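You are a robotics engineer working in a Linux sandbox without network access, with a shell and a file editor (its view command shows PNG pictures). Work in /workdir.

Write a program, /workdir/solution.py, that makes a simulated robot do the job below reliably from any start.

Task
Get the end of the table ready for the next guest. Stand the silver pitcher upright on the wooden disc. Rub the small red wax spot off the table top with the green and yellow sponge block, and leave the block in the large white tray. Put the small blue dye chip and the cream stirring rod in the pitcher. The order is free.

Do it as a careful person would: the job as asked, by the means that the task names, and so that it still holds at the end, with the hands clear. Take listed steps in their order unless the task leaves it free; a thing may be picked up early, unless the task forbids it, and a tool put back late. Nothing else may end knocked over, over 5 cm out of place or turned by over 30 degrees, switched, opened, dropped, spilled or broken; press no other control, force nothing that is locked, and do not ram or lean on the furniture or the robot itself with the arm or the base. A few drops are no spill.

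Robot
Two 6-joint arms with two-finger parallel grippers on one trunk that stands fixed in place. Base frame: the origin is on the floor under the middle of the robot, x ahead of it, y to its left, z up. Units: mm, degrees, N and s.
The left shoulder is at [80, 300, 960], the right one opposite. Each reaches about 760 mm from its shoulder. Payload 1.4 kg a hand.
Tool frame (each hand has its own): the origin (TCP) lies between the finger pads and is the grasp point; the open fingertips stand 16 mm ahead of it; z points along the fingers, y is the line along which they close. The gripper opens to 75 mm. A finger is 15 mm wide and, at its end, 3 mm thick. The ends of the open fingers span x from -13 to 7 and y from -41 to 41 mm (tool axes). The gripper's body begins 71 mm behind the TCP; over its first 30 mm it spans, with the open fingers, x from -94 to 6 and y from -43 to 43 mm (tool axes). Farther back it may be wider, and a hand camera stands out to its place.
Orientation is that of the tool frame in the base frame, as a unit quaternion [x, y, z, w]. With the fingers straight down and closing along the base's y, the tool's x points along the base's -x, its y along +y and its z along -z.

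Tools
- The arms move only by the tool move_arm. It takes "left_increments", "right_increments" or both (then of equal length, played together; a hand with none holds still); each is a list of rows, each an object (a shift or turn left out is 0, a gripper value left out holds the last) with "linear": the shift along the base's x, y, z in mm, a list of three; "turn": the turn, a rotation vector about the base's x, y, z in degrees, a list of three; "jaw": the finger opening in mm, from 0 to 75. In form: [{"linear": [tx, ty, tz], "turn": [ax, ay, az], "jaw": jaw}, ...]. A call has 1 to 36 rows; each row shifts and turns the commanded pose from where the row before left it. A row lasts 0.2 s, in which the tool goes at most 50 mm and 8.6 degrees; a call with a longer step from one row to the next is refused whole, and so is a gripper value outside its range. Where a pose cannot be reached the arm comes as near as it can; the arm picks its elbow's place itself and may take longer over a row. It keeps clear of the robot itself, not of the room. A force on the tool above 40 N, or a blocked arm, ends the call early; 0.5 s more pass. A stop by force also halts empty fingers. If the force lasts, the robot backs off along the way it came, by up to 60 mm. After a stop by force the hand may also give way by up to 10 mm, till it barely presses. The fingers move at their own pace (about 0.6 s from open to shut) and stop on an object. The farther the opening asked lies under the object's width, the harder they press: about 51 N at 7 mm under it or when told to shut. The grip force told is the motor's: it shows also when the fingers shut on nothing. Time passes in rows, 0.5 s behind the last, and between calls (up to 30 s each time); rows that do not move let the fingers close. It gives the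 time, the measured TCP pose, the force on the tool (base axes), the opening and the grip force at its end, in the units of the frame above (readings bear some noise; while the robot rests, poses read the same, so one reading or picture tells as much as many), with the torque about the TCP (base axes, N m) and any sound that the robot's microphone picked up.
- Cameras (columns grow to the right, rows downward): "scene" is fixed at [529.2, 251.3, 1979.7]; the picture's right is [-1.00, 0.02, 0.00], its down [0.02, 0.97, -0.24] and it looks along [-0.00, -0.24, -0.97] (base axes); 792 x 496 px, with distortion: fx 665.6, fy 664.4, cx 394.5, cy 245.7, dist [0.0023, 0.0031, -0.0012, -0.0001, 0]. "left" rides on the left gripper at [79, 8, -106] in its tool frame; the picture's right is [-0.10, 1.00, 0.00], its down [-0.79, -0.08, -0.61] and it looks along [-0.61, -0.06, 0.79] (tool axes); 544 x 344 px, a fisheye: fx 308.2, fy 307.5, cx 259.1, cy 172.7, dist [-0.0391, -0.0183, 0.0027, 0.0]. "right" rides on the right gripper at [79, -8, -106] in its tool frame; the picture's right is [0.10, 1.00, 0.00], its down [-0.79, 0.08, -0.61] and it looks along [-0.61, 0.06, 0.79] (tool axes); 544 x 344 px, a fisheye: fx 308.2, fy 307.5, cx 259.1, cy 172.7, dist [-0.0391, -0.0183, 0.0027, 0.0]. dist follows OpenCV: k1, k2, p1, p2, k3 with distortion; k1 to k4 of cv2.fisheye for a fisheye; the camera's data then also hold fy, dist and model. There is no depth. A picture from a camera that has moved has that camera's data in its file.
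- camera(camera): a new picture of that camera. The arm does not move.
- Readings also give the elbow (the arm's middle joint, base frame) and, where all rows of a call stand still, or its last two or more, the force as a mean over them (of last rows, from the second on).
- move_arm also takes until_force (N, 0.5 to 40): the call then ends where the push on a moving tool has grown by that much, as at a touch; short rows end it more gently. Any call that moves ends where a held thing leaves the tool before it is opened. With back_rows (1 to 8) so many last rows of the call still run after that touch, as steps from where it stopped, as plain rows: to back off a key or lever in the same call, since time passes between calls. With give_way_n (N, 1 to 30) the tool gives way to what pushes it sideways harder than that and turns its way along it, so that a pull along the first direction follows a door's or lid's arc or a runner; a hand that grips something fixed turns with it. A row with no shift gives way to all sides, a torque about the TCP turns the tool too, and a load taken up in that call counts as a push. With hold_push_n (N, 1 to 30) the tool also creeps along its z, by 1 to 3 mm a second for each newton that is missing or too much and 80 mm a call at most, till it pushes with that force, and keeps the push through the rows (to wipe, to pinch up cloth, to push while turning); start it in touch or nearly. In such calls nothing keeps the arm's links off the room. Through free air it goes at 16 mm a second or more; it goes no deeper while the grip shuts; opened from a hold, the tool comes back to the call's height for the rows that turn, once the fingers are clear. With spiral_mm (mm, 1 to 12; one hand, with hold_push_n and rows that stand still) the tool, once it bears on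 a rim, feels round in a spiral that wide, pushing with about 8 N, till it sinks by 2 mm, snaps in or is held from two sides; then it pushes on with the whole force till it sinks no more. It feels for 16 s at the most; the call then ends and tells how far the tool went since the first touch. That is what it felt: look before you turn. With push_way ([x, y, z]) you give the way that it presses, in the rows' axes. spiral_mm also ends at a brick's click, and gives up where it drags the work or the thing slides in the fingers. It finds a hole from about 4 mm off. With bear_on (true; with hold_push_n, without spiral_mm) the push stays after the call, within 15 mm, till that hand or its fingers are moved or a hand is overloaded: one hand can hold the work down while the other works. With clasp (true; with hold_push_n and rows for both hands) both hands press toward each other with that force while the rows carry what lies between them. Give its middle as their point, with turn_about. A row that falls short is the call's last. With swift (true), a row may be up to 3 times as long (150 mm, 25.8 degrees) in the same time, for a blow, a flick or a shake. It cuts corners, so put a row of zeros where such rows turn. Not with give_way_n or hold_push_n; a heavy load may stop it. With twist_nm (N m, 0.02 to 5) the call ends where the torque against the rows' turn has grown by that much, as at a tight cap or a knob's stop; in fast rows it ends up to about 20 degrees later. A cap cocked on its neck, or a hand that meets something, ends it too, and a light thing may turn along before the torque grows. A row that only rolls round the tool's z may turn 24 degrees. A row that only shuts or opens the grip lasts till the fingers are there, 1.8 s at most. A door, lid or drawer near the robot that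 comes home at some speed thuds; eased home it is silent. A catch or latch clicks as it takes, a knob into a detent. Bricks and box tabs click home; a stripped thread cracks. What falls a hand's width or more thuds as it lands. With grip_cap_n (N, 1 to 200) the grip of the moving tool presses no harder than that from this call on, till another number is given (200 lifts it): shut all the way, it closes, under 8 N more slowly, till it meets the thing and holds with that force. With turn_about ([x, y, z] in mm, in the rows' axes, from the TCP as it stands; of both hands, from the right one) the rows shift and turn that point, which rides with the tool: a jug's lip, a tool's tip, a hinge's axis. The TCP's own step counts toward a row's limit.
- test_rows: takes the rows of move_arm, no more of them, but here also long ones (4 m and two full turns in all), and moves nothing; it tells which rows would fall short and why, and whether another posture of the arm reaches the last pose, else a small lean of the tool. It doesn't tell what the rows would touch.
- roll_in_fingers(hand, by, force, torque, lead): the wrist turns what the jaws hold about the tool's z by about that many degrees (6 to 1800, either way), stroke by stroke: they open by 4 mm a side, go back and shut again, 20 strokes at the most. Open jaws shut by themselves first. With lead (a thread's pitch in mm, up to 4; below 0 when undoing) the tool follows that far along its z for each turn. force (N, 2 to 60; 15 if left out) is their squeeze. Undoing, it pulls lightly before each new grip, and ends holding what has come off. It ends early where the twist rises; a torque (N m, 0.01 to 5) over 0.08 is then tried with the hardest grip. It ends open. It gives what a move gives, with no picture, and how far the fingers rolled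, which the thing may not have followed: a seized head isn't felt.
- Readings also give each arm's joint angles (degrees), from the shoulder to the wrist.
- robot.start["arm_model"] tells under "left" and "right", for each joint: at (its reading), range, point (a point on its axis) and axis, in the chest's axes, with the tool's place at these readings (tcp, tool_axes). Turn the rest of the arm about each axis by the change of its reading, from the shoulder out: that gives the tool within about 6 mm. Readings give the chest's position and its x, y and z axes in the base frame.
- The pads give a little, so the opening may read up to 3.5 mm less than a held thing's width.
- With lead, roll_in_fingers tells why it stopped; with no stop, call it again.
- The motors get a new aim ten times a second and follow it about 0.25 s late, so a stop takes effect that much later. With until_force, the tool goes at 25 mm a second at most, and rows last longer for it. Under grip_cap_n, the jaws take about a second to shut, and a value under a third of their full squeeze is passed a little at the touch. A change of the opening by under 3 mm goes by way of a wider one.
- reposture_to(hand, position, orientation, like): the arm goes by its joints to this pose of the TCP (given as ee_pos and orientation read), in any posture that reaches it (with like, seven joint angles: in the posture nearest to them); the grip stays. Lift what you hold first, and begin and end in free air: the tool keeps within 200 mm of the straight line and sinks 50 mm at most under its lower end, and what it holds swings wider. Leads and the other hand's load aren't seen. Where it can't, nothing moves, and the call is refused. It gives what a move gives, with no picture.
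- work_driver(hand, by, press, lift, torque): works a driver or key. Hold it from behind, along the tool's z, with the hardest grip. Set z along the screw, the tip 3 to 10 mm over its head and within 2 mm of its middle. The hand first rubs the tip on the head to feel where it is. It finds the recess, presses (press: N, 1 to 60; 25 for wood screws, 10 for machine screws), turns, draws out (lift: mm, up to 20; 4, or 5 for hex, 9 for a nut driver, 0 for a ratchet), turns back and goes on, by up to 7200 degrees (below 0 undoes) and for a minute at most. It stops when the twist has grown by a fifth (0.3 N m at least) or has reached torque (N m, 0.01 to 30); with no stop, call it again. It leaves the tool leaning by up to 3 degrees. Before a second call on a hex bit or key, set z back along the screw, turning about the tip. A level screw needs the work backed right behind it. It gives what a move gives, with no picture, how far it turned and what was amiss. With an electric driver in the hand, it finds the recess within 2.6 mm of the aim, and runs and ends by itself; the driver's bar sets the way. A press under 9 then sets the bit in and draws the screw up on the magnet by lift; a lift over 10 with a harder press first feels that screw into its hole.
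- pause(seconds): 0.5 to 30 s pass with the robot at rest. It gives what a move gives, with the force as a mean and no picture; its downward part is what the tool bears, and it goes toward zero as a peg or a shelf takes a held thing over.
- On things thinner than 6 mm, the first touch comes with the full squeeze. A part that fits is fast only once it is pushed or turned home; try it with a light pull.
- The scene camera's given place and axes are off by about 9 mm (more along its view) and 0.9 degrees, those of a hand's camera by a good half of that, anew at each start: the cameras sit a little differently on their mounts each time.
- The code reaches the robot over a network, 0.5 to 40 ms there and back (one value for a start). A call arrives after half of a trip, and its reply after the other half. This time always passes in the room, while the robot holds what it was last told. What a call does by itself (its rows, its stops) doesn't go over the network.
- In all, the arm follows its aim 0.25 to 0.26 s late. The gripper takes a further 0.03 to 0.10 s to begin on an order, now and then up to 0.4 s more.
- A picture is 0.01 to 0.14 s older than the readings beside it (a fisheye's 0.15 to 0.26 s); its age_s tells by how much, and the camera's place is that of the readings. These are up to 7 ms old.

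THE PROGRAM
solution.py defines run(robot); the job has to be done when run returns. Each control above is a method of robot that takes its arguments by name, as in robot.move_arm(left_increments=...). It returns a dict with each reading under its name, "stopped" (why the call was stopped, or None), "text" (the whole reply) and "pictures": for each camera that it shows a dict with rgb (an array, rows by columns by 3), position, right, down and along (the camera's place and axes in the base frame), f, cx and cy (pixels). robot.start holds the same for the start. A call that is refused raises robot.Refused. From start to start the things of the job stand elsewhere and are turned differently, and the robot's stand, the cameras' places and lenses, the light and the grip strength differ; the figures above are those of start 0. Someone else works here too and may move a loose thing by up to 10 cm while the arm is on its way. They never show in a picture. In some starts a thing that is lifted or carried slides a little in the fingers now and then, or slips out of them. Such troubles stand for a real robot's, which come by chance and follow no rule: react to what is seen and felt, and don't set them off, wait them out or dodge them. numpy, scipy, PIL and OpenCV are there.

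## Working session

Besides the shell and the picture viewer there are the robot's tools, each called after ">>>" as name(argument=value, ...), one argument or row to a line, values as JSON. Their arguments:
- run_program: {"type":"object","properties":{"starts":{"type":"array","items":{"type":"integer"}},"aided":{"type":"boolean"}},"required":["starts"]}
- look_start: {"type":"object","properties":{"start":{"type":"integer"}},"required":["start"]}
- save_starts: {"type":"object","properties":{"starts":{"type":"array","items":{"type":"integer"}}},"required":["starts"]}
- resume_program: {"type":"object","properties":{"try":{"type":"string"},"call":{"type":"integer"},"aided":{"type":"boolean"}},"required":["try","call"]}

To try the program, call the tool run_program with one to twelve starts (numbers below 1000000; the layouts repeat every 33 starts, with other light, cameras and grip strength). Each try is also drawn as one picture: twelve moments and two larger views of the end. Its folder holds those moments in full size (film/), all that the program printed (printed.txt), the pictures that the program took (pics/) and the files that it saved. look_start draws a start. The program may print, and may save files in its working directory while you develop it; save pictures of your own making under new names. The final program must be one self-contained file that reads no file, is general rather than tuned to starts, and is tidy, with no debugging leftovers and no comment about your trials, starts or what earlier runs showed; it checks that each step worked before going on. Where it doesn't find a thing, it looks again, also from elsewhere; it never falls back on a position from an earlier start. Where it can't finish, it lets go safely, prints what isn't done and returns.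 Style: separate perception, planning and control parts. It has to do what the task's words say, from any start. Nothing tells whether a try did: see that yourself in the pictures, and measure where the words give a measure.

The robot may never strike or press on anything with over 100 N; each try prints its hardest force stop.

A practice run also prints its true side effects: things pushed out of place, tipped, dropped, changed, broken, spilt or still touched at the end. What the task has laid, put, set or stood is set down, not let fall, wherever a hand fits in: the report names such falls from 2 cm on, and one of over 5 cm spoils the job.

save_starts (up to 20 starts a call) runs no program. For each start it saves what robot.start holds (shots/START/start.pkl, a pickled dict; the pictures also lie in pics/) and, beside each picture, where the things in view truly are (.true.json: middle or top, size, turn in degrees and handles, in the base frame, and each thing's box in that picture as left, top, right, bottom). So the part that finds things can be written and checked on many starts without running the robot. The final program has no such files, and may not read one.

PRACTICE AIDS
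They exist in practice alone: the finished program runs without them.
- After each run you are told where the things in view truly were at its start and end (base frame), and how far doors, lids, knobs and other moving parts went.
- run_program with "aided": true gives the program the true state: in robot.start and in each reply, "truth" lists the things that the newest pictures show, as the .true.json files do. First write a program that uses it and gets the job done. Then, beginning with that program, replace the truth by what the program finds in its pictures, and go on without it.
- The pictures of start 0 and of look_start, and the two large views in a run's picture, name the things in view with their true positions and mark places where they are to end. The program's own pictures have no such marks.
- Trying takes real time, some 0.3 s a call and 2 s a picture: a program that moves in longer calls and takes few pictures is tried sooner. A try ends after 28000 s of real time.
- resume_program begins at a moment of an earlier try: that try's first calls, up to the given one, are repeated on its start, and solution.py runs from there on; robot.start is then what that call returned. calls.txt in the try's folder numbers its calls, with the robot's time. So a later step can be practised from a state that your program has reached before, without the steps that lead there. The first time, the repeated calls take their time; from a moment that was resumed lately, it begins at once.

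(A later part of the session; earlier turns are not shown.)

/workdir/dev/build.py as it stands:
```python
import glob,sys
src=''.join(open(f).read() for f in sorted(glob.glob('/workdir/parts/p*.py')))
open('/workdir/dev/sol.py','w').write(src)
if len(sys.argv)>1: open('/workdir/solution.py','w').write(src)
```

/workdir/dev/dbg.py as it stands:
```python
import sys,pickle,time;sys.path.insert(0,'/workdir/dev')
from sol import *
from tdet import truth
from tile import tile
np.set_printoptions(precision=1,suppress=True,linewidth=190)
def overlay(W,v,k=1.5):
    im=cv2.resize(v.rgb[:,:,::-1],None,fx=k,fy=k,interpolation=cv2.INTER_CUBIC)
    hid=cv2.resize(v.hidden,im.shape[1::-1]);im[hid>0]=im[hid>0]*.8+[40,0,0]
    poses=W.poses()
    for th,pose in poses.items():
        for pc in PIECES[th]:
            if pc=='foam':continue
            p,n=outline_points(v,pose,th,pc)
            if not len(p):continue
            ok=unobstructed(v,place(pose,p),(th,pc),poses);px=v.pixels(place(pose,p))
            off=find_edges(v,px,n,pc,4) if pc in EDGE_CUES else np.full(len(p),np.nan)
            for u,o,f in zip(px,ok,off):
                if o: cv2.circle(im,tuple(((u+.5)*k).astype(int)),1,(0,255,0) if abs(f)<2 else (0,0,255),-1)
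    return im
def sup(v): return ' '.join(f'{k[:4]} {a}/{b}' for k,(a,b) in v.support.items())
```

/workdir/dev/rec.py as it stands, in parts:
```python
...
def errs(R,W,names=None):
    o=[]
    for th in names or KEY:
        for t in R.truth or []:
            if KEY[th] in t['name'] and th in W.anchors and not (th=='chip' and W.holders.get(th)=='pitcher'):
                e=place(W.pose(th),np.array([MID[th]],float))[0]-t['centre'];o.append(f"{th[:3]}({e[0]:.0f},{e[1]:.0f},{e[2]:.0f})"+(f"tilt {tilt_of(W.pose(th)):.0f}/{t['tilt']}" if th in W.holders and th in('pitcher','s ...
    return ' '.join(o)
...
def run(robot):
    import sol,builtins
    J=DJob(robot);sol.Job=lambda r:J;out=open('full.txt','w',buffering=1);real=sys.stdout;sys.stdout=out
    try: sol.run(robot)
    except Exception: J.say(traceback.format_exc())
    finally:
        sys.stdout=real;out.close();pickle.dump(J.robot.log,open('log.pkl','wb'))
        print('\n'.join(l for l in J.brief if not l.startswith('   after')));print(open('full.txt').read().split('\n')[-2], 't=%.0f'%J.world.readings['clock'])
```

```bash
cd /workdir; sed -n 1,330p parts/p5_plan.py
```

```text
# ======================================================================================
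# Planning: grips, places to put things, and the choice among them
# ======================================================================================

# How each thing is handled: the openings before and after the grip, the squeeze, and the range of openings
# that show it to be held.
Hold = namedtuple("Hold", "before after squeeze widths")
HOLDS = {"pitcher": Hold(46, 46, 200, (2, 26)), "sponge": Hold(75, 75, 12, (8, 62)), "chip": Hold(50, 29, 30, (8, 27)),
         "rod": Hold(42, 32, 40, (4, 20)), "tray": Hold(40, 40, 20, (0.5, 22))}
STAND_OFF = 45.0
BACKED_OFF = frame((0, 0, -STAND_OFF))
PAD = np.array([[x, 0, z] for z in np.arange(FINGERTIP, -45, -1.0)
                for x in np.arange(FINGER_FRONT, np.interp(-z, -FINGER_Z, FINGER_BACK), -1.0)])


def pinches(point, yaw, leans, cover):
    """Tool frames that close level along a heading, either way round, and lean about it.

    The fingers reach down to the point, and the lowest cover mm of their pads are centred over it."""
    frames = []
    for flip, lean in itertools.product((-90, 90), leans):
        axes = turn(2, yaw + flip) @ turn(1, lean) @ FINGERS_DOWN
        pad = PAD @ axes.T
        part = pad[pad[:, 2] < pad[:, 2].min() + cover]
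        frames.append(frame(point - np.append((part.min(0) + part.max(0))[:2] / 2, part[:, 2].min()), axes))
    return np.array(frames)


def lean_of(tools):
    return 180 - tilt_of(tools)


def either_way(*leans):
    return np.unique([sign * lean for lean in leans for sign in (1, -1)])


def pitcher_grips():
    """Pinches of the wall below the rim, clear of handle and spout, and of the handle."""
    wall = np.vstack([pinches((PITCHER_RADIUS + 1, 0, PITCHER_HEIGHT - depth), 0, either_way(*leans), depth)
                      for depth, leans in ((30, (0, 15, 30, 40)), (25, (48, 54)), (20, (60,)), (16, (65,)))])
    rim = np.vstack([standing(0, 0, 0, side * angle) @ wall for side in (1, -1) for angle in range(40, 151, 10)])
    handle = np.vstack([pinches((HANDLE_X[0] + 2, 0, HANDLE_Z[1] - depth), 90, either_way(*leans), depth)
                        for depth, leans in ((45, (20, 30, 40, 48, 55, 62)), (35, (55, 62, 68)), (26, (62, 68, 74)))])
    handle = handle[handle[:, 0, 2] < 0]
    return np.vstack([rim, handle]), np.append((np.maximum(lean_of(rim) - 48, 0) / 18) ** 2,
                                               (np.maximum(handle[:, 2, 3] - 70, 0) / 20) ** 2)


def sponge_grips():
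    """Pinches across the sponge; a leaning hand holds it a little higher, and nearer to the arm."""
    frames = np.vstack([pinches((0, 0, 8 + lean / 10), 90, either_way(lean), SPONGE_HEIGHT - 8 - lean / 10)
                        for lean in (0, 10, 20, 30, 38, 45)])
    return shifted(frames, -15 * frames[:, :3, 2] * [1, 0, 0]), (lean_of(frames) / 45) ** 2


def chip_grips():
    """Pinches from all sides but the sharp corners, best across two of the chip's faces."""
    yaws, faces = np.arange(35, 146, 10), np.degrees(np.arctan2(CHIP_LENGTH, CHIP_WIDTH))
    frames = np.array([pinches((0, 0, 1.5), yaw, either_way(0, 12, 22, 30, 36, 41, 45, 50, 55), 8) for yaw in yaws])
    askew = np.abs(np.minimum(yaws, 180 - yaws) - faces)
    return frames.reshape(-1, 4, 4), ((lean_of(frames) / 50) ** 2 + 0.5 * (askew[:, None] / 35) ** 2).ravel()


def rod_grips():
    """Pinches of the knob, also rolled about the rod."""
    frames, costs = [], []
    for x, roll in itertools.product((52, 64, 76), np.arange(-60, 61, 12)):
        axis = frame(rod_axis([x])[0])
        level = pinches((0, 0, -ROD_THICK), 90, np.arange(-48, 49, 12), 2 * ROD_THICK)
        frames.append(axis @ frame(axes=turn(0, roll)) @ level)
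        costs.append(0.5 * (lean_of(level) / 48) ** 2 + 0.5 * (roll / 45) ** 2 + 0.3 * (x > 70))
    return np.vstack(frames), np.concatenate(costs)


def tray_grips():
    """Pinches of the sloping wall along its straight parts; to reach farther, the fingers may slope more than it."""
    walls, costs = [], []
    for more in (0, 8, 16, 24):
        slope = turn(1, np.degrees(np.arctan2(TRAY_SLOPE, TRAY_HEIGHT)) + more)
        walls.append(frame((-TRAY_SLOPE / 3, 0, TRAY_HEIGHT - 13), slope) @ pinches((0, 0, -10), 0, np.arange(-45, 46, 15), 23))
        costs.append((lean_of(walls[-1]) / 70) ** 2 + (more / 20) ** 2)
    points, normals = along_polygon(ring(TRAY_LENGTH, TRAY_WIDTH, 50, 0), 30)
    straight = np.abs(normals).max(1) > 0.999
    points, normals = points[straight], normals[straight]
    off_middle = np.abs(points[:, 0] * normals[:, 1] - points[:, 1] * normals[:, 0])
    frames = standing(*points.T, 0, heading(normals))[:, None] @ np.vstack(walls)
    return frames.reshape(-1, 4, 4), (np.concatenate(costs) + (off_middle[:, None] / 200) ** 2).ravel()


# For each thing: the tool's frames in the thing's own, and what speaks against each of them.
GRIPS = {"pitcher": pitcher_grips(), "sponge": sponge_grips(), "chip": chip_grips(), "rod": rod_grips(),
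         "tray": tray_grips()}

# Where a thing may go, in the frame of a base thing: its goals, the poses from which it goes straight to them,
# and what speaks against each.  A station of the tool tells these of the tool instead of its load.
Station = namedtuple("Station", "base goals entries costs of_tool", defaults=[False])

# A step of the job: a hand takes a thing with a grip, tips it so far as it lifts it, and brings it to the chosen
# goal of each station in turn.
Transfer = namedtuple("Transfer", "cost thing hand grip tip stations choices")
NO_TRANSFER = Transfer(np.inf, None, None, None, 0, (), ())
EXTRA_STEP = 1.5


def strain(value, least, ample):
    """0 where a margin is ample, rising to 1 where it is the least that will do, and infinite below."""
    return np.where(value < least, np.inf, (np.maximum(ample - value, 0) / (ample - least)) ** 2)


def from_above(base, goals, height, costs):
    kept = np.isfinite(costs)
    return Station(base, goals[kept], shifted(goals[kept], height * UP), costs[kept])


# The hand reaches farther the more it leans, so it may tip what it lifts: degrees, and what speaks against it.
TIPS = {0: 0.0, 10: 0.3, 20: 0.9}


def raised(poses, height, tip, toward):
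    """Upright things lifted clear of a height, and tipped toward a point."""
    outward = unit((poses[..., :3, 3] - toward) * [1, 1, 0])
    return frame(poses[..., :3, 3] + (height + 55 * np.sin(np.radians(tip))) * UP,
                 from_rotvec(np.cross(outward, UP) * tip) @ poses[..., :3, :3])


def grid(xs, ys, z, yaws):
    x, y, yaw = box(xs, ys, yaws).T
    return standing(x, y, z, yaw)


# How deep the hand goes into the pitcher: its lean, and the tool's place outward of the axis and above the foot.
DIPS = ((20, -4, 62), (25, 2, 61), (30, 10, 62), (35, 18, 61), (40, 22, 68), (45, 24, 78), (50, 22, 86),
        (55, 18, 94), (60, 12, 104), (65, 0, 113))


def chip_station():
    """The fingers as deep in the pitcher as the hand allows; it may lean more while it comes over the rim."""
    def dipped(lean, out, z):
        return frame((out, 0, z), turn(1, -lean) @ FINGERS_DOWN)

    ways = np.array([between(dipped(lean + more, out - more / 2, PITCHER_HEIGHT + 34), dipped(lean, out, z),
                             np.linspace(0, 1, 6)) for lean, out, z in DIPS for more in (0, 10, 20)])
    ways = (standing(0, 0, 0, np.arange(0, 360, 10))[:, None, None] @ ways).reshape(-1, 6, 4, 4)
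    spheres = np.vstack([HAND_BODY, finger_spheres(HOLDS["chip"].after)])
    ways = ways[[(distance_to("pitcher", place(way, spheres[:, :3])) - spheres[:, 3]).min() > 2.5 for way in ways]]
    costs = (ways[:, -1, 2, 3] - 61) / 18 + gap_between(ways[:, 0], ways[:, -1])[1] / 80
    return Station("pitcher", ways[:, -1], ways[:, 0], costs, of_tool=True)


def rod_station():
    """The rod leaning in the pitcher, away from the handle; it comes from above or along its length."""
    yaws = np.arange(45, 316, 15)
    rolls = [frame(rod_axis([0])[0], turn(0, roll)) @ frame(-rod_axis([0])[0]) for roll in range(-100, 101, 20)]
    goals = np.vstack([standing(0, 0, 0, yaws) @ leaning_rod(-40, 5) @ roll for roll in rolls])
    outward = unit(goals[:, :3, 0] * [1, 1, 0])
    entries = np.vstack([shifted(goals, (PITCHER_HEIGHT + 12) * UP + out * outward) for out in (25, 70)])
    return Station("pitcher", np.vstack([goals, goals]), entries, np.zeros(len(entries)))


FILLING_STATIONS = {"chip": chip_station(), "rod": rod_station()}


class Planner:
    """Chooses hands, grips and goals among the things as they stand, or as they are imagined to."""

    def __init__(self, world, failures=(), poses=None):
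        self.world, self.failures = world, failures
        self.poses = world.poses() if poses is None else poses
        self.picks = {}

    def imagine(self, thing, pose):
        """A planner for when a thing, with all that rides on it, stands elsewhere."""
        change, moved = pose @ inverse(self.poses[thing]), self.load(thing)
        return type(self)(self.world, self.failures,
                          {name: change @ old if name in moved else old for name, old in self.poses.items()})

    def after(self, transfer):
        """A planner for when a transfer has been made."""
        station = transfer.stations[-1]
        return self.imagine(transfer.thing, self.poses[station.base] @ station.goals[transfer.choices[-1]])

    def space(self, hand, *without):
        return Space(self.world, hand, self.poses, without)

    def knows(self, *things):
        return all(thing in self.poses for thing in things)

    def is_in_tray(self, thing):
        return self.knows(thing, "tray") and in_tray(self.poses["tray"], self.poses[thing][:3, 3], TRAY_SLOPE)

    def load(self, thing):
        """A thing and all that moves with it."""
        if thing == "tray":
            return [name for name in self.poses if name != "table" and self.is_in_tray(name)]
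        return [thing, *self.world.riding_with(thing)]

    def room_around(self, thing, poses, *without):
        """How far a thing would be from the others at some poses."""
        return self.space(None, "table", *self.load(thing), *without).body_gaps(poses, BODIES[thing])

    def nearer_hand(self, thing):
        return min(SIDE, key=lambda hand: flat_distance(self.poses[thing], frame(arm_base(hand))))

    # ---- what speaks against poses of the tool

    def reach_cost(self, hand, *tools):
        return 2 * strain(np.min([leeway(self.world.rough_joints(hand, t)) for t in tools], 0), 3, 12)

    def room_cost(self, hand, opening, tools, without=()):
        """The fingers may come nearer to things than the rest of the arm, and nearest to the table."""
        tools, space = np.array(tools), self.space(hand, *without)
        body = space.arm_gaps(self.world.rough_joints(hand, tools), HAND_BODY).min(0)
        space.poses["table"] = shifted(space.poses["table"], -7 * UP)
        fingers = space.body_gaps(tools, finger_spheres(opening)).min(0)
        return 3 * strain(body, 0, 20) + 2 * strain(fingers, 3, 9)

    def with_rough_room(self, costs, hand, tools, without):
        """Some costs, each with a quickly found lower bound of its room cost added."""
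        costs, kept = costs.copy(), np.isfinite(costs)
        costs[kept] += 3 * strain(self.space(hand, *without).body_gaps(tools[kept], HAND_CORNERS), 0, 20)
        return costs

    def lifted(self, hand, thing, tip):
        """A thing's pose once it is just clear of what it stood on or in; the tray is only slid."""
        pose = self.poses[thing]
        if thing == "tray":
            return pose
        if self.is_in_tray(thing):
            return raised(pose, TRAY_HEIGHT + 18, tip, arm_base(hand))
        return raised(shifted(pose, 8 * unit((arm_base(hand) - pose[:3, 3]) * [1, 1, 0])), 20, tip, arm_base(hand))

    def pick_costs(self, hand, thing):
        """For each grip, the cost of taking and lifting a thing with it, and how far the thing is tipped."""
        if (hand, thing) not in self.picks:
            (grips, costs), hold = GRIPS[thing], HOLDS[thing]
            tools = self.poses[thing] @ grips
            costs = costs + self.reach_cost(hand, tools, tools @ BACKED_OFF)
            for failure in self.failures:
                if (failure.hand, failure.thing) == (hand, thing):
                    costs += 0.7 * (np.max(gap_between(grips, failure.grip), 0) < 12)
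            kept = np.isfinite(costs)
            way = [tools[kept] @ frame((0, 0, -back)) for back in (0, STAND_OFF / 3, STAND_OFF)]
            costs[kept] += self.room_cost(hand, hold.before, way)
            kept, tips = np.isfinite(costs), list(TIPS)[:1 if thing == "tray" else None]
            lifts = np.full((len(tips), len(grips)), np.inf)
            for row, tip in zip(lifts, tips):
                tools = self.lifted(hand, thing, tip) @ grips[kept]
                row[kept] = TIPS[tip] + self.reach_cost(hand, tools) + self.room_cost(hand, 20, [tools], self.load(thing))
            self.picks[hand, thing] = costs + lifts.min(0), np.array(tips)[lifts.argmin(0)]
        return self.picks[hand, thing]

    def pick_cost(self, thing):
        return min(self.pick_costs(hand, thing)[0].min() for hand in SIDE)

    def place_bounds(self, hand, thing, grips, station):
        """For each grip and goal: the tool's poses, their cost for reach alone, and a lower bound of all their cost."""
        goals, entries = (self.poses[station.base] @ poses @ grips[:, None] for poses in station[1:3])
        ways = [goals, entries] + [goals @ BACKED_OFF] * (not station.of_tool)
        reach = station.costs + self.reach_cost(hand, *ways)
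        return ways, reach, self.with_rough_room(reach, hand, goals, self.ignored(thing, station))

    def ignored(self, thing, station):
        """What is no obstacle at a station; one of the tool already keeps clear of its base."""
        return self.load(thing) + [station.base] * station.of_tool

    def place_costs(self, hand, thing, grips, station, before, slack=0.3):
        """For each grip, the cost of its best goal, and that goal's number.

        before is each grip's cost so far; grips that cannot come within slack of the best are passed over."""
        if station.of_tool and len(grips) > 1:
            costs, choices = self.place_costs(hand, thing, grips[:1], station, np.zeros(1))
            return costs.repeat(len(grips)), choices.repeat(len(grips))
        ways, reach, bounds = self.place_bounds(hand, thing, np.eye(4)[None] if station.of_tool else grips, station)
        costs, choices = np.full(len(grips), np.inf), np.zeros(len(grips), int)
        for _ in range(15):
            hopes = np.where(bounds < costs[:, None], bounds + before[:, None], np.inf)
            order = np.argsort(hopes, axis=None)[:80]
            pairs = np.unravel_index(order[hopes.flat[order] < (costs + before).min(initial=99) + slack], hopes.shape)
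            if not len(pairs[0]):
                break
            exact = reach[pairs] + self.room_cost(hand, HOLDS[thing].after, [way[pairs] for way in ways],
                                                  self.ignored(thing, station))
            bounds[pairs] = np.inf
            for grip, goal, cost in zip(*pairs, exact):
                if cost < costs[grip]:
                    costs[grip], choices[grip] = cost, goal
        return costs, choices

    def transfer(self, thing, *stations):
        """The best hand and grip to take a thing to some stations in turn."""
        best = NO_TRANSFER
        for hand in SIDE:
            costs, tips = self.pick_costs(hand, thing)
            kept = np.flatnonzero(costs < best.cost)
            if not len(kept):
                continue
            grips, costs, choices = GRIPS[thing][0][kept], costs[kept], []
            for number, station in reversed(list(enumerate(stations))):
                more, choice = self.place_costs(hand, thing, grips, station, costs, 0.3 + 3 * number)
                costs = costs + more
                choices.insert(0, choice)
            if costs.min() < best.cost:
                index = np.argmin(costs)
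                best = Transfer(costs[index], thing, hand, grips[index], tips[kept[index]], stations,
                                [choice[index] for choice in choices])
        return best

    def goal_for_load(self, hand, station):
        """The number of the best goal for what a hand holds, or None."""
        thing = self.world.held(hand)
        grip = inverse(self.poses[thing]) @ self.world.tool(hand)
        costs, choices = self.place_costs(hand, thing, grip[None], station, np.zeros(1))
        return choices[0] if np.isfinite(costs[0]) else None

    def viewpoint(self, hand, tool):
        """A posture some way short of a grip, from which the hand's camera shows the thing."""
        tools = np.array([raised(tool @ frame((0, 0, -back)), up, tip, arm_base(hand))
                          for tip in (0, 12, 24) for back, up in ((90, 20), (100, 0), (70, 0))] + [tool @ BACKED_OFF])
        costs = self.reach_cost(hand, tools) + self.room_cost(hand, 50, [tools]) + 0.15 * np.arange(len(tools))
        return self.world.joints_to(hand, tools[np.argmin(costs)])

    def lookouts(self, hand):
        """Postures from which a hand's camera shows the near end of the table, from several sides."""
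        base, s = arm_base(hand), SIDE[hand]
        toward = heading(place(self.poses["table"], np.array([[60.0, 0, 0]]))[0] - base)
        return [joints_for(hand, aimed_tool(hand, base + out * turn(2, toward + s * aside)[:, 0] + up * UP, pitch, s * roll))
                for out, aside, up, pitch, roll in ((330, 0, 130, 20, 0), (400, 0, 100, 25, 35), (500, 10, 160, 62, 0),
                                                    (430, 35, 140, 45, 0), (430, -20, 140, 45, 0))]
```

```bash
cd /workdir; sed -n 331,630p parts/p5_plan.py
```

```text
    def way_out(self, hand):
        """The tool's pose after the short straight move that best gets an empty hand clear."""
        tool, spheres = self.world.tool(hand), carried_spheres(self.world, hand)
        inward = unit((arm_base(hand) - tool[:3, 3]) * [1, 1, 0])
        shifts = STAND_OFF * unit(np.array([-tool[:3, 2], UP - tool[:3, 2], UP, UP + inward, inward, 0 * UP]))
        joints = self.world.rough_joints(hand, frame(tool[:3, 3] + np.linspace(0.25, 1, 4)[:, None, None] * shifts, tool[:3, :3]))
        gaps = np.minimum(self.space(hand).arm_gaps(joints, spheres), 12).sum(0) - np.arange(len(shifts))
        return shifted(tool, shifts[np.argmax(np.where(leeway(joints).min(0) > 0, gaps, -999))])

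    # ---- stations

    def disc_station(self):
        """The pitcher in the middle of the disc, or if need be a little nearer to an arm."""
        disc = self.poses["disc"]
        nearer = [10 * unit((arm_base(hand) - disc[:3, 3]) * [1, 1, 0]) @ disc[:3, :3] for hand in SIDE]
        goals = np.vstack([grid([x], [y], DISC_HEIGHT, range(0, 360, 8)) for x, y, _ in [np.zeros(3), *nearer]])
        room = self.room_around("pitcher", disc @ goals, "disc")
        return from_above("disc", goals, 20, np.linalg.norm(goals[:, :2, 3], axis=1) / 10 + strain(room, 3, 25))

    def tray_station(self):
        """The sponge flat on the tray's floor."""
        goals = grid(np.linspace(-150, 150, 21), np.linspace(-60, 60, 7), TRAY_FLOOR, range(0, 360, 15))
        corners = np.abs(place(goals, PIECES["sponge"]["foam"])[..., :2]).max(1)
        to_wall = (np.array([TRAY_LENGTH, TRAY_WIDTH]) / 2 - TRAY_SLOPE - corners).min(1)
        goals, to_wall = goals[to_wall > 4], to_wall[to_wall > 4]
        room = self.room_around("sponge", self.poses["tray"] @ goals, "tray")
        costs = 1.5 * strain(to_wall, 4, 25) + 2 * strain(room, 12, FAR)
        goals, costs = goals[np.isfinite(costs)], costs[np.isfinite(costs)]
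        toward = place(inverse(self.poses["tray"]), arm_base(self.nearer_hand("tray"))[None])[0]
        return Station("tray", np.vstack([goals] * len(TIPS)),
                       np.vstack([raised(goals, TRAY_HEIGHT + 10, tip, toward) for tip in TIPS]),
                       np.concatenate([costs + cost for cost in TIPS.values()]))

    def wax_station(self):
        """The sponge on the wax, with room to rub."""
        x, y, _ = self.world.wax.mean(0)
        goals = grid([x], [y], 0, range(0, 360, 10))
        return from_above("table", goals, 30, 2 * strain(self.room_around("sponge", self.poses["table"] @ goals), 12, FAR))

    def table_station(self, thing):
        """Free places on the table, off the way that the tray has to go back."""
        goals = grid(np.arange(70, 321, 25), np.arange(-225, 226, 25), 0, range(0, 360, 30))
        poses = self.poses["table"] @ goals
        borne = over_table(self.poses["table"], place(poses, BODIES[thing][::5, :3]), 8).all(1) | (thing == "pitcher")
        costs = np.where(borne & over_table(self.poses["table"], poses[:, :3, 3], 65), 0.0, np.inf)
        for planner in self.with_tray_at_home():
            kept = np.isfinite(costs)
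            costs[kept] += strain(planner.room_around(thing, poses[kept]), 12, FAR)
        return from_above("table", goals, 20, costs)

    def with_tray_at_home(self):
        """This planner, and if the tray has been drawn from its place, one for when it is back."""
        home = self.world.tray_home
        return [self] + ([] if home is None else [self.imagine("tray", self.poses["table"] @ home)])

    def aside_station(self, thing):
        """Free places out of the tray's way toward the robot, from which a thing is easily taken on."""
        station = self.table_station(thing)
        poses = self.poses["table"] @ station.goals
        costs = station.costs + self.regrip_costs(thing, poses, self.onward_costs(thing)).clip(0, 4) / 2
        if self.knows("tray") and self.world.tray_home is None:
            tray = self.poses["tray"]
            drawn = shifted(tray, 150 * unit((arm_base(self.nearer_hand("tray")) - tray[:3, 3]) * [1, 1, 0]))
            local = place(inverse(drawn), poses[:, :3, 3])[:, :2]
            outside = box_distance(local, 0, (TRAY_LENGTH / 2, TRAY_WIDTH / 2))
            costs += 1.5 * strain(outside, -TRAY_WIDTH, 130) * (self.is_in_tray("pitcher") or thing == "sponge")
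        return station._replace(costs=costs)

    def onward_costs(self, thing):
        """For each hand and grip, roughly how hard it is to bring a thing to where it has to end."""
        grips, costs = GRIPS[thing]
        if thing == "pitcher" and self.knows("disc") or thing == "sponge" and self.knows("tray"):
            station = self.disc_station() if thing == "pitcher" else self.tray_station()
            return {hand: costs + self.place_bounds(hand, thing, grips, station)[2].min(1, initial=np.inf) for hand in SIDE}
        return {hand: np.where(costs < 0.1, costs, np.inf) for hand in SIDE}

    def regrip_costs(self, thing, poses, onward):
        """For each of some poses of a thing, roughly how hard it is to take it on from there."""
        costs = np.full(len(poses), np.inf)
        for hand, later in onward.items():
            kept = np.isfinite(later)
            tools = poses[:, None] @ GRIPS[thing][0][kept]
            reach = later[kept] + self.reach_cost(hand, tools, tools @ BACKED_OFF, shifted(tools, 30 * UP))
            costs = np.minimum(costs, self.with_rough_room(reach, hand, tools, self.load(thing)).min(1, initial=np.inf))
        return costs

    def filling(self, thing):
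        return self.transfer(thing, FILLING_STATIONS[thing])

    def staging_station(self, fillings):
        """Places where the pitcher can be filled, and from which it best goes on to the disc."""
        table, spots = self.poses["table"], grid(np.arange(75, 330, 25), np.arange(-200, 201, 25), 0, [0])
        far = {hand: (np.maximum(flat_distance(table @ spots, frame(arm_base(hand))) - 430, 0) / 70) ** 2 for hand in SIDE}
        rough = 0.2 * sum(far.values())
        for planner in self.with_tray_at_home():
            space = planner.space(None, "table", *self.load("pitcher"))
            rough += strain(space.body_gaps(table @ spots, padded([(0, 0, 15)], PITCHER_RADIUS)), 16, FAR)
        for thing in fillings:
            rough += np.min([self.pick_costs(hand, thing)[0].min().clip(0, 9) + far[hand] for hand in SIDE], 0)
            rough += 3 * strain(flat_distance(table @ spots, self.poses[thing]), 0, 220)
        onward = self.onward_costs("pitcher")
        goals, costs = [np.zeros((0, 4, 4))], [[]]
        while np.isfinite(rough.min()) and len(goals) < 7 and sum(np.min(c, initial=9) < 1.5 for c in costs) < 3:
            spot = spots[np.argmin(rough)]
            rough[flat_distance(spots, spot) < 45] = np.inf
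            goals.append(spot @ standing(0, 0, 0, np.arange(0, 360, 10)))
            costs.append(self.staging_costs(table @ goals[-1], fillings, onward))
        return from_above("table", np.vstack(goals), 20, np.concatenate(costs))

    def to_disc_costs(self, poses, onward):
        """Roughly how hard it is to get the pitcher to the disc from some poses; at worst it is turned once more."""
        easiest = min(later.min() for later in onward.values())
        return np.minimum(self.regrip_costs("pitcher", poses, onward), min(easiest, 9) + 2 * EXTRA_STEP)

    def staging_costs(self, poses, fillings, onward):
        """What speaks against each way of turning the pitcher at one place."""
        costs = self.to_disc_costs(poses, onward)
        for planner in self.with_tray_at_home():
            costs += strain(planner.room_around("pitcher", poses), 10, FAR)
        for thing in fillings:
            costs += 2 * strain(flat_distance(poses @ frame((HANDLE_X[1], 0, 0)), self.poses[thing]), 0, 150)
        if np.isfinite(costs.min()):
            there = self.imagine("pitcher", poses[np.argmin(costs)])
            costs += sum(min(there.filling(thing).cost, 12) for thing in fillings)
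        return costs

    def slide_cost(self, goal):
        """What speaks against sliding the tray straight to a pose: things in its way, or too little table under it."""
        there = self.imagine("tray", goal)
        if not over_table(self.poses["table"], np.array([there.poses[t][:3, 3] for t in self.load("tray")]), 30).all():
            return np.inf
        least = min(8, self.room_around("tray", self.poses["tray"]) - 1)
        return strain(self.room_around("tray", between(self.poses["tray"], goal, np.linspace(0.2, 1, 5))), least, 30).max()

    def pull_station(self, left_over):
        """The tray drawn toward the robot; left_over tells what is still to overcome from there."""
        tray = self.poses["tray"]
        toward = heading(arm_base(self.nearer_hand("tray")) - tray[:3, 3])
        goals, costs = [], []
        for angle, length in itertools.product(toward + np.arange(-40, 41, 20), range(40, 201, 20)):
            goals.append(shifted(tray, length * turn(2, angle)[:, 0]))
            cost = self.slide_cost(goals[-1]) + length / 100
            hopeful = cost < min(costs, default=np.inf)
            costs.append(cost + left_over(self.imagine("tray", goals[-1])) if hopeful else np.inf)
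        return from_above("table", inverse(self.poses["table"]) @ np.array(goals), 0, np.array(costs))

    def home_station(self):
        """The tray back where it stood, or as near to that as it can go."""
        home = self.poses["table"] @ self.world.tray_home
        shorts = np.array([0, 10, 20])
        goals = frame(home[:3, 3] + shorts[:, None] * unit((self.poses["tray"] - home)[:3, 3]), home[:3, :3])
        costs = shorts / 15 + [self.slide_cost(goal) / 2 for goal in goals]
        return from_above("table", inverse(self.poses["table"]) @ goals, 0, costs)


# ======================================================================================
# Planning: the order of the steps
# ======================================================================================

ON_DISC, AT_HOME = 22.0, 25.0
MOST_FAILURES = 6


def cheapest(*transfers):
    return min(transfers, key=lambda transfer: transfer.cost)


class Strategy(Planner):
    """Chooses the next step from how things stand, so that the job goes on from whatever has happened."""

    def is_in_pitcher(self, thing):
        return self.world.holders.get(thing) == "pitcher"

    def pitcher_is_on_disc(self):
        return self.knows("pitcher", "disc") and flat_distance(self.poses["pitcher"], self.poses["disc"]) < ON_DISC

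    def sponge_is_in_tray(self):
        return self.is_in_tray("sponge") and \
            in_tray(self.poses["tray"], place(self.poses["sponge"], PIECES["sponge"]["foam"]), TRAY_SLOPE / 2).all()

    def tray_is_away(self):
        home = self.world.tray_home
        if home is None:
            return False
        shift, angle = gap_between(self.poses["tray"], self.poses["table"] @ home)
        return shift > AT_HOME or 12 < angle < 168

    def undone(self):
        done = {"the wax spot is not rubbed off": self.world.wax is not None and not len(self.world.wax),
                "the sponge is not in the tray": self.sponge_is_in_tray(),
                "the chip is not in the pitcher": self.is_in_pitcher("chip"),
                "the rod is not in the pitcher": self.is_in_pitcher("rod"),
                "the pitcher is not on the disc": self.pitcher_is_on_disc(),
                "the tray is not back in its place": not self.tray_is_away()}
        return [text for text, is_done in done.items() if not is_done]

    def may_take(self, thing):
        return self.knows(thing) and sum(failure.thing == thing for failure in self.failures) < MOST_FAILURES

    def wiping(self):
        """The wax's station, for as long as there is wax."""
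        return [self.wax_station()] if self.world.wax is not None and len(self.world.wax) else []

    def next_step(self):
        """The first kind of step that is easy; the harder they all are, the more roundabout kinds are weighed."""
        kinds = [self.sponge_to_tray, self.tray_back, self.pitcher_step, self.wipe_only, self.tray_nearer,
                 self.make_room]
        steps = []
        for limit, count in ((2.0, 3), (3.2, 5), (5.5, 5), (np.inf, 6)):
            for number, kind in enumerate(kinds[:count]):
                if number == len(steps):
                    steps.append(kind())
                if steps[number].cost < limit:
                    return steps[number]
        return NO_TRANSFER

    def sponge_to_tray(self):
        if not (self.may_take("sponge") and self.knows("tray")) or self.sponge_is_in_tray() and not self.wiping():
            return NO_TRANSFER
        return self.transfer("sponge", *self.wiping(), self.tray_station())

    def wipe_only(self):
        if not (self.may_take("sponge") and self.wiping()):
            return NO_TRANSFER
        step = self.transfer("sponge", *self.wiping(), self.aside_station("sponge"))
        return self.own_cost(step)

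    def own_cost(self, transfer):
        """A transfer without the share of its cost that stands for later steps."""
        if not transfer.hand:
            return transfer
        return transfer._replace(cost=transfer.cost - transfer.stations[-1].costs[transfer.choices[-1]])

    def tray_back(self, last=False):
        """Slides the tray back once it is no longer needed near, or as the last thing to be done."""
        needed = self.is_in_tray("pitcher") or not self.sponge_is_in_tray()
        if not (self.tray_is_away() and self.may_take("tray")) or needed and not last:
            return NO_TRANSFER
        return self.transfer("tray", self.home_station())

    def pitcher_step(self):
        """Fills the pitcher where it is, takes it to the disc to be filled there, or takes it to a place between."""
        if not (self.may_take("pitcher") and self.knows("disc")):
            return NO_TRANSFER
        fillings = [thing for thing in ("chip", "rod")
                    if self.may_take(thing) and not self.is_in_pitcher(thing) and np.isfinite(self.pick_cost(thing))]
        on_disc = self.pitcher_is_on_disc()
        if on_disc and not fillings:
            return NO_TRANSFER
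        plans = []
        direct = NO_TRANSFER if on_disc else self.transfer("pitcher", self.disc_station())
        if direct.hand:
            there = self.after(direct)
            plans.append((direct.cost + sum(there.filling(thing).cost for thing in fillings), direct))
        if fillings:
            steps = [self.filling(thing) for thing in fillings]
            later = 0 if on_disc else min(direct.cost, self.pick_cost("pitcher") + 2 * EXTRA_STEP)
            plans.append((sum(step.cost for step in steps) + later + 0.2, steps[0]))
        detour = EXTRA_STEP * (1 + on_disc)
        if min([total for total, _ in plans], default=np.inf) > self.pick_cost("pitcher") + detour + 0.8:
            staging = self.transfer("pitcher", self.staging_station(fillings))
            plans.append((staging.cost + detour, self.own_cost(staging)))
        total, step = min(plans, key=lambda plan: plan[0], default=(np.inf, NO_TRANSFER))
        return step if np.isfinite(total) else NO_TRANSFER

    def tray_nearer(self):
        """Draws the tray nearer, to get the pitcher out of it or the sponge into it."""
        if not self.may_take("tray"):
            return NO_TRANSFER
        if self.is_in_tray("pitcher"):
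            def left_over(planner):
                return planner.pick_cost("pitcher")
        elif self.may_take("sponge") and not self.sponge_is_in_tray():
            def left_over(planner):
                return planner.onward_costs("sponge")[self.nearer_hand("tray")].min()
        else:
            return NO_TRANSFER
        step = self.transfer("tray", self.pull_station(lambda planner: 1.5 * left_over(planner)))
        if not step.hand or left_over(self.after(step)) > left_over(self) - 1:
            return NO_TRANSFER
        return step._replace(cost=max(self.own_cost(step).cost, left_over(self.after(step))))

    def make_room(self):
        """Sets a small thing aside, or lays it down turned, if that lets the job go on."""
        best = NO_TRANSFER
        for thing in ("sponge", "chip", "rod"):
            if self.may_take(thing) and not self.is_in_pitcher(thing) and not self.is_in_tray(thing):
                step = self.own_cost(self.transfer(thing, self.aside_station(thing)))
                if step.cost < best.cost:
                    there = self.after(step)
                    then = cheapest(there.sponge_to_tray(), there.tray_back(), there.pitcher_step(), there.tray_nearer())
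                    best = cheapest(best, step._replace(cost=max(step.cost, then.cost + 1)))
        return best
```

```bash
cd /workdir; sed -i "s|{t\['tilt'\]}|{t.get('tilt')}|; s|J.say(traceback.format_exc())|J.say(traceback.format_exc()[-700:])|" dev/rec.py; ls runs | tail -8; cut -c1-260 runs/011_start1/full.txt
```

```text
010_start3
010_start9
011_start0
011_start1
011_start2
011_start5
011_start6
011_start7
  2 #5 t13 left tabl 60/61 tray 14/20 disc 22/34 pitc 29/39 spon 22/22 chip 34/34 rod 10/17 | pit(-4,0,0) dis(-2,-4,-0) tra(-3,2,0) chi(1,-3,0) rod(0,-2,0) spo(1,-1,-0)
  3 #7 t16 left tabl 55/58 tray 27/34 disc 13/14 pitc 16/27 spon 38/38 chip 30/30 rod 37/41 | pit(-6,-1,0) dis(-4,-4,-0) tra(-5,0,0) chi(-0,-2,0) rod(-1,-1,0) spo(-2,-2,-0)
  4 #10 t25 right tabl 57/62 tray 19/19 disc 26/27 pitc 42/55 spon 34/34 chip 27/27 rod 40/47 | pit(-3,2,0) dis(-2,0,-0) tra(-3,4,0) chi(1,1,0) rod(0,2,0) spo(0,1,-0)
  5 #12 t28 right tabl 29/37 tray 25/37 disc 14/14 pitc 4/5 spon 40/40 chip 31/31 rod 44/49 | pit(-2,5,0) dis(-3,3,-0) tra(-2,7,0) chi(1,3,0) rod(0,3,-0) spo(2,3,0)
  6 #14 t33 scene tabl 128/131 tray 62/91 disc 36/36 pitc 46/58 spon 36/36 chip 22/22 rod 32/49 | pit(-2,5,-0) dis(-2,3,-0) tra(-2,7,0) chi(1,3,0) rod(-0,3,0) spo(1,3,0)
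STEP #14 t33 pitcher>table 0.3 r/48+10
  7 #17 t60 right pitc 35/53 tray 14/37 | pit(-3,6,0) dis(-2,3,-0) tra(-2,5,0) chi(1,4,0) rod(0,4,0) spo(1,4,0) jar(-2,7,-0)
  8 #19 t62 right pitc 38/74 tray 7/30 | pit(-2,6,0) dis(-2,4,-0) tra(-1,6,-0) chi(1,5,0) rod(1,5,0) spo(2,5,0) jar(-1,8,-0)
     grip err [ 1.5 -0.1  1.9] 0.5 force [ 1.2  0.  -0.4]
     shut 4.0
  9 #29 t79 right tray 0/16 pitc 37/65 | pit(4,8,-4)tilt 10/12 dis(-2,4,-0) tra(-1,6,-0) chi(1,4,0) rod(0,5,0) spo(2,5,0) jar(-1,8,-0)
     held pitcher 3.6 60.6 [ 0.1  0.  -1.1  0.7 -0.3 -0. ]
  10 #31 t86 right tabl 21/21 spon 25/25 tray 16/32 pitc 37/65 | pit(3,5,-1)tilt 0/1 dis(-2,3,-0) tra(-1,5,0) chi(1,4,0) rod(1,4,0) spo(1,5,-0)
     held pitcher 3.6 60.3 [ 0.   0.  -1.   0.7 -0.1  0. ]
  11 #39 t100 scene tabl 121/125 disc 36/36 spon 36/36 chip 22/22 rod 31/49 tray 89/94 pitc 44/56 | pit(4,5,-0) dis(-1,4,-0) tra(-1,6,0) chi(1,5,0) rod(1,5,0) spo(2,5,-0)
   after: pit(4,5,-0) dis(-1,4,-0) tra(-1,6,0) chi(1,5,0) rod(1,5,0) spo(2,5,-0) inside set() wax 710 
STEP #39 t100 chip>pitcher 0.2 l/12
  12 #42 t114 left tabl 46/46 disc 26/32 chip 38/38 rod 15/15 pitc 39/67 | pit(3,6,-0) dis(-2,5,-0) tra(-1,6,0) chi(0,4,0) rod(-0,5,0) spo(2,5,-0)
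  13 #44 t117 left tabl 54/55 disc 26/31 chip 38/38 rod 20/20 pitc 27/54 | pit(3,5,-0) dis(-2,4,-0) tra(-1,6,0) chi(1,4,0) rod(1,5,0) spo(2,5,-0)
     grip err [-1.5 -1.2 -0. ] 0.2 force [-1.5  2.3  1. ]
     shut 17.5
  14 #50 t129 left tabl 15/15 disc 28/31 tray 15/23 pitc 30/59 chip 14/16 | pit(3,5,-0) dis(-1,4,-0) tra(-0,6,0) chi(2,6,-1) rod(1,5,0) spo(2,5,-0)
     held chip 17.5 27.7 [0. 0. 0. 0. 0. 0.]
  15 #51 t129 scene tabl 110/111 disc 36/36 spon 36/36 rod 0/3 tray 90/94 pitc 45/56 | pit(4,5,-0) dis(-1,4,-0) tra(-1,6,0) chi(2,6,-1) rod(1,5,0) spo(3,5,-0)
     held chip 17.5 27.7 [0. 0. 0. 0. 0. 0.]
  16 #53 t134 left tabl 26/26 disc 26/28 spon 16/16 tray 12/33 pitc 35/52 chip 13/16 | pit(4,5,-0) dis(-1,3,-0) tra(-1,6,0) chi(2,5,-1) rod(2,5,0) spo(2,5,-0)
     held chip 17.5 28.3 [0. 0. 0. 0. 0. 0.]
  17 #54 t134 scene tabl 118/118 disc 36/36 spon 36/36 rod 31/49 tray 92/94 pitc 17/19 | pit(4,6,-0) dis(-1,4,-0) tra(-1,6,0) chi(2,5,-1) rod(1,5,0) spo(3,5,-0)
     held chip 17.5 28.3 [0. 0. 0. 0. 0. 0.]
  18 #63 t151 left tabl 27/27 disc 27/28 spon 16/16 tray 15/36 pitc 41/57 | pit(4,6,-0) dis(-1,4,-0) tra(-1,7,0) rod(1,5,0) spo(2,5,-0)
  19 #65 t156 scene tabl 123/124 disc 36/36 spon 36/36 rod 30/49 tray 92/94 pitc 44/56 | pit(4,6,-0) dis(-1,4,-0) tra(-1,7,0) rod(1,5,0) spo(3,5,-0)
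   after: pit(4,6,-0) dis(-1,4,-0) tra(-1,7,0) rod(1,5,0) spo(3,5,-0) inside {'chip'} wax 710 
STEP #65 t156 rod>pitcher 0.5 l/27
  20 #68 t170 left tabl 40/50 disc 33/34 rod 40/49 tray 17/23 pitc 16/25 | pit(3,6,-0) dis(-2,5,-0) tra(-1,7,0) rod(0,5,0) spo(2,6,-0)
  21 #70 t172 left tabl 45/45 disc 29/32 rod 38/48 tray 15/21 pitc 9/11 | pit(3,6,-0) dis(-2,5,-0) tra(-2,7,0) rod(0,5,0) spo(2,6,-0)
     grip err [0.  1.1 0.5] 0.4 force [0.2 0.1 2. ]
     shut 14.6
  22 #75 t180 left tabl 52/54 disc 31/33 tray 17/24 rod 8/9 | pit(3,7,-0) dis(-2,5,-0) tra(-1,7,0) rod(1,4,-0) spo(2,6,-0)
     held rod 14.6 38.2 [-0.7 -0.7  0.7  0.3 -2.8  0.7]
  23 #77 t187 left tabl 41/41 disc 16/19 spon 17/17 tray 8/17 pitc 47/80 rod 0/9 | pit(3,6,-0) dis(-1,5,-0) tra(-1,7,0) rod(0,4,-1) spo(3,6,-0)
     held rod 14.6 38.1 [-0.7 -0.6  0.7  0.3 -2.8  0.6]
  24 #78 t187 scene tabl 113/114 disc 36/36 spon 36/36 tray 94/94 pitc 45/56 rod 26/38 | pit(3,6,-0) dis(-2,5,-0) tra(-2,7,0) rod(4,4,-2) spo(3,7,-0)
     held rod 14.6 38.1 [-4.7 -0.7  0.1 -0.1 -1.1  1.1]
  25 #80 t194 left tabl 50/50 spon 6/6 tray 14/24 pitc 16/16 rod 0/9 | pit(3,6,-0) dis(-2,5,-0) tra(-2,7,0) rod(5,3,-0) spo(3,7,-0)
     held rod 14.6 38.4 [-4.7 -0.7  0.3 -0.1 -1.   1.1]
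  26 #81 t194 scene tabl 122/123 disc 36/36 spon 36/36 tray 92/94 pitc 43/54 rod 1/33 | pit(3,6,-0) dis(-2,5,-0) tra(-2,7,0) rod(5,3,-0) spo(3,7,-0)
     held rod 14.6 38.4 [-4.7 -0.7  0.2 -0.2 -1.   1.1]
   !! dye chip moved [454. -48. 910.] -> [461. -54. 910.] before look 27
  27 #89 t211 left tabl 60/60 spon 22/22 tray 12/32 pitc 38/46 rod 7/19 | pit(3,5,-0) dis(-2,5,-0) tra(-2,7,0) rod(-3,3,6) spo(3,7,-0)
  28 #91 t216 scene tabl 125/126 disc 36/36 spon 36/36 tray 93/94 pitc 40/54 rod 10/14 | pit(3,5,-0) dis(-2,5,-0) tra(-2,7,0) rod(3,-3,0) spo(3,7,-0)
   after: pit(3,5,-0) dis(-2,5,-0) tra(-2,7,0) rod(1,4,0) spo(3,7,-0) inside {'rod', 'chip'} wax 710 
STEP #91 t216 pitcher>disc 0.0 l/62H
  29 #94 t225 left tabl 18/21 disc 16/24 spon 11/12 tray 18/26 pitc 54/63 rod 4/5 | pit(4,5,-0) dis(-2,5,-0) tra(-2,6,0) rod(1,4,0) spo(3,6,-0)
  30 #96 t227 left tabl 23/24 disc 13/17 spon 11/11 tray 17/26 pitc 51/75 | pit(4,5,-0) dis(-2,5,-0) tra(-1,6,0) rod(1,4,0) spo(3,6,-0)
     grip err [-0.5  0.3  0.7] 0.5 force [-2.5  2.2 -0.7]
     shut 20.0
  31 #103 t238 left tabl 18/20 disc 10/13 spon 9/9 tray 14/25 pitc 54/78 | pit(2,6,0)tilt 1/1 dis(-2,5,-0) tra(-1,6,0) rod(0,4,1) spo(3,6,-0)
     held pitcher 20.0 60.4 [ 0.4  1.1 -0.8 -0.2  0.  -1.4]
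  32 #105 t242 left tabl 7/7 disc 27/30 tray 7/46 pitc 53/78 | pit(-1,5,-2)tilt 1/1 dis(-2,5,-0) tra(-1,6,0) rod(-1,2,-2) spo(3,6,-0)
     held pitcher 20.0 59.9 [ 0.5  1.2 -1.2 -0.2 -0.2 -1.5]
  33 #106 t242 scene tabl 114/115 disc 28/28 spon 36/36 tray 91/94 rod 0/17 pitc 31/39 | pit(-1,5,-2)tilt 1/1 dis(-2,5,-0) tra(-1,6,0) rod(-1,2,-2) spo(3,6,-0)
     held pitcher 20.0 59.9 [ 0.4  1.4 -1.1 -0.1 -0.1 -1.4]
  34 #108 t248 left disc 1/13 tray 2/26 pitc 50/78 | pit(-2,4,-4)tilt 1/1 dis(-2,5,-0) tra(-1,6,0) rod(-3,1,-5) spo(3,6,-0)
     held pitcher 20.0 60.4 [ 0.6  1.2 -1.2 -0.2 -0.2 -1.5]
  35 #109 t248 scene tabl 112/112 disc 15/15 spon 36/36 tray 92/94 rod 3/13 pitc 30/38 | pit(-2,4,-4)tilt 1/1 dis(-2,4,-0) tra(-1,6,0) rod(-2,1,-5) spo(3,6,-0)
     held pitcher 20.0 60.4 [ 0.5  1.1 -1.2 -0.3 -0.2 -1.4]
  36 #118 t265 scene tabl 124/124 spon 36/36 tray 94/94 rod 5/12 pitc 47/62 | pit(0,4,-0) dis(-2,5,-0) tra(-1,7,0) rod(1,1,0) spo(3,7,-0)
   after: pit(0,4,-0) dis(-2,5,-0) tra(-1,7,0) rod(-7,-12,7) spo(3,7,-0) inside {'rod', 'chip'} wax 1056 offdisc 3
STEP #118 t265 sponge>wax>tray 1.2 r/38
  37 #121 t273 right tabl 28/28 spon 37/39 tray 32/44 pitc 15/21 rod 9/20 | pit(0,4,-0) dis(-3,5,-0) tra(-1,7,0) rod(-8,-12,7) spo(3,7,-0)
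  38 #123 t275 right tabl 33/34 spon 46/46 tray 14/25 pitc 12/19 rod 8/20 | pit(0,4,-0) dis(-3,5,-0) tra(-1,7,0) rod(-8,-12,7) spo(3,7,-0)
     grip err [ 0.4 -0.2 -0.6] 0.1 force [-0.9  0.   2.5]
     shut 37.3
Traceback (most recent call last):
  File "/workdir/dev/rec.py", line 63, in run
    try: sol.run(robot)
         ~~~~~~~^^^^^^^
  File "/workdir/dev/sol.py", line 2427, in run
    undone = job.run()
  File "/workdir/dev/sol.py", line 2197, in run
    self.attempt(step)
    ~~~~~~~~~~~~^^^^^^
  File "/workdir/dev/rec.py", line 46, in attempt
    s.say(f'STEP #{s.robot.n} t{s.world.readings["clock"]:.0f}',d(t));s.load=s.planner().load(t.thing);s.moving=();super().attempt(t);W=s.world
                                                                                                                   ~~~~~~~~~~~~~~~^^^
  File "/workdir/dev/sol.py", line 2204, in attempt
    self.carry_out(step)
    ~~~~~~~~~~~~~~^^^^^^
  File "/workdir/dev/sol.py", line 2296, in carry_out
    self.wipe(step.hand)
    ~~~~~~~~~^^^^^^^^^^^
  File "/workdir/dev/sol.py", line 2372, in wipe
    down = self.tool_for(hand, station, self.bring(hand, station)[1])
                                        ~~~~~~~~~~^^^^^^^^^^^^^^^
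  File "/workdir/dev/sol.py", line 2344, in bring
    self.look(hand)
    ~~~~~~~~~^^^^^^
  File "/workdir/dev/rec.py", line 41, in look
    v=super().look(c);W=s.world;cv2.imwrite(f'o{s.k:03d}_{c}.jpg',overlay(W,v));print(f'  {s.k} #{s.robot.n} t{W.readings["clock"]:.0f}',c,sup(v),'|',errs(s.robot,W))
                                                                                                                                                      ~~~~^^^^^^^^^^^
  File "/workdir/dev/rec.py", line 22, in errs
    e=place(W.pose(th),np.array([MID[th]],float))[0]-t['centre'];o.append(f"{th[:3]}({e[0]:.0f},{e[1]:.0f},{e[2]:.0f})"+(f"tilt {tilt_of(W.pose(th)):.0f}/{t['tilt']}" if th in W.holders and th in('pitcher','sponge') else ''))
                                                                                                                                                           ~^^^^^^^^
KeyError: 'tilt'
```

```bash
cd /workdir; python3 dev/build.py; cat solution.py
```

```text
import sys
sys.path.insert(0,'/workdir/dev')
from rec import run
```

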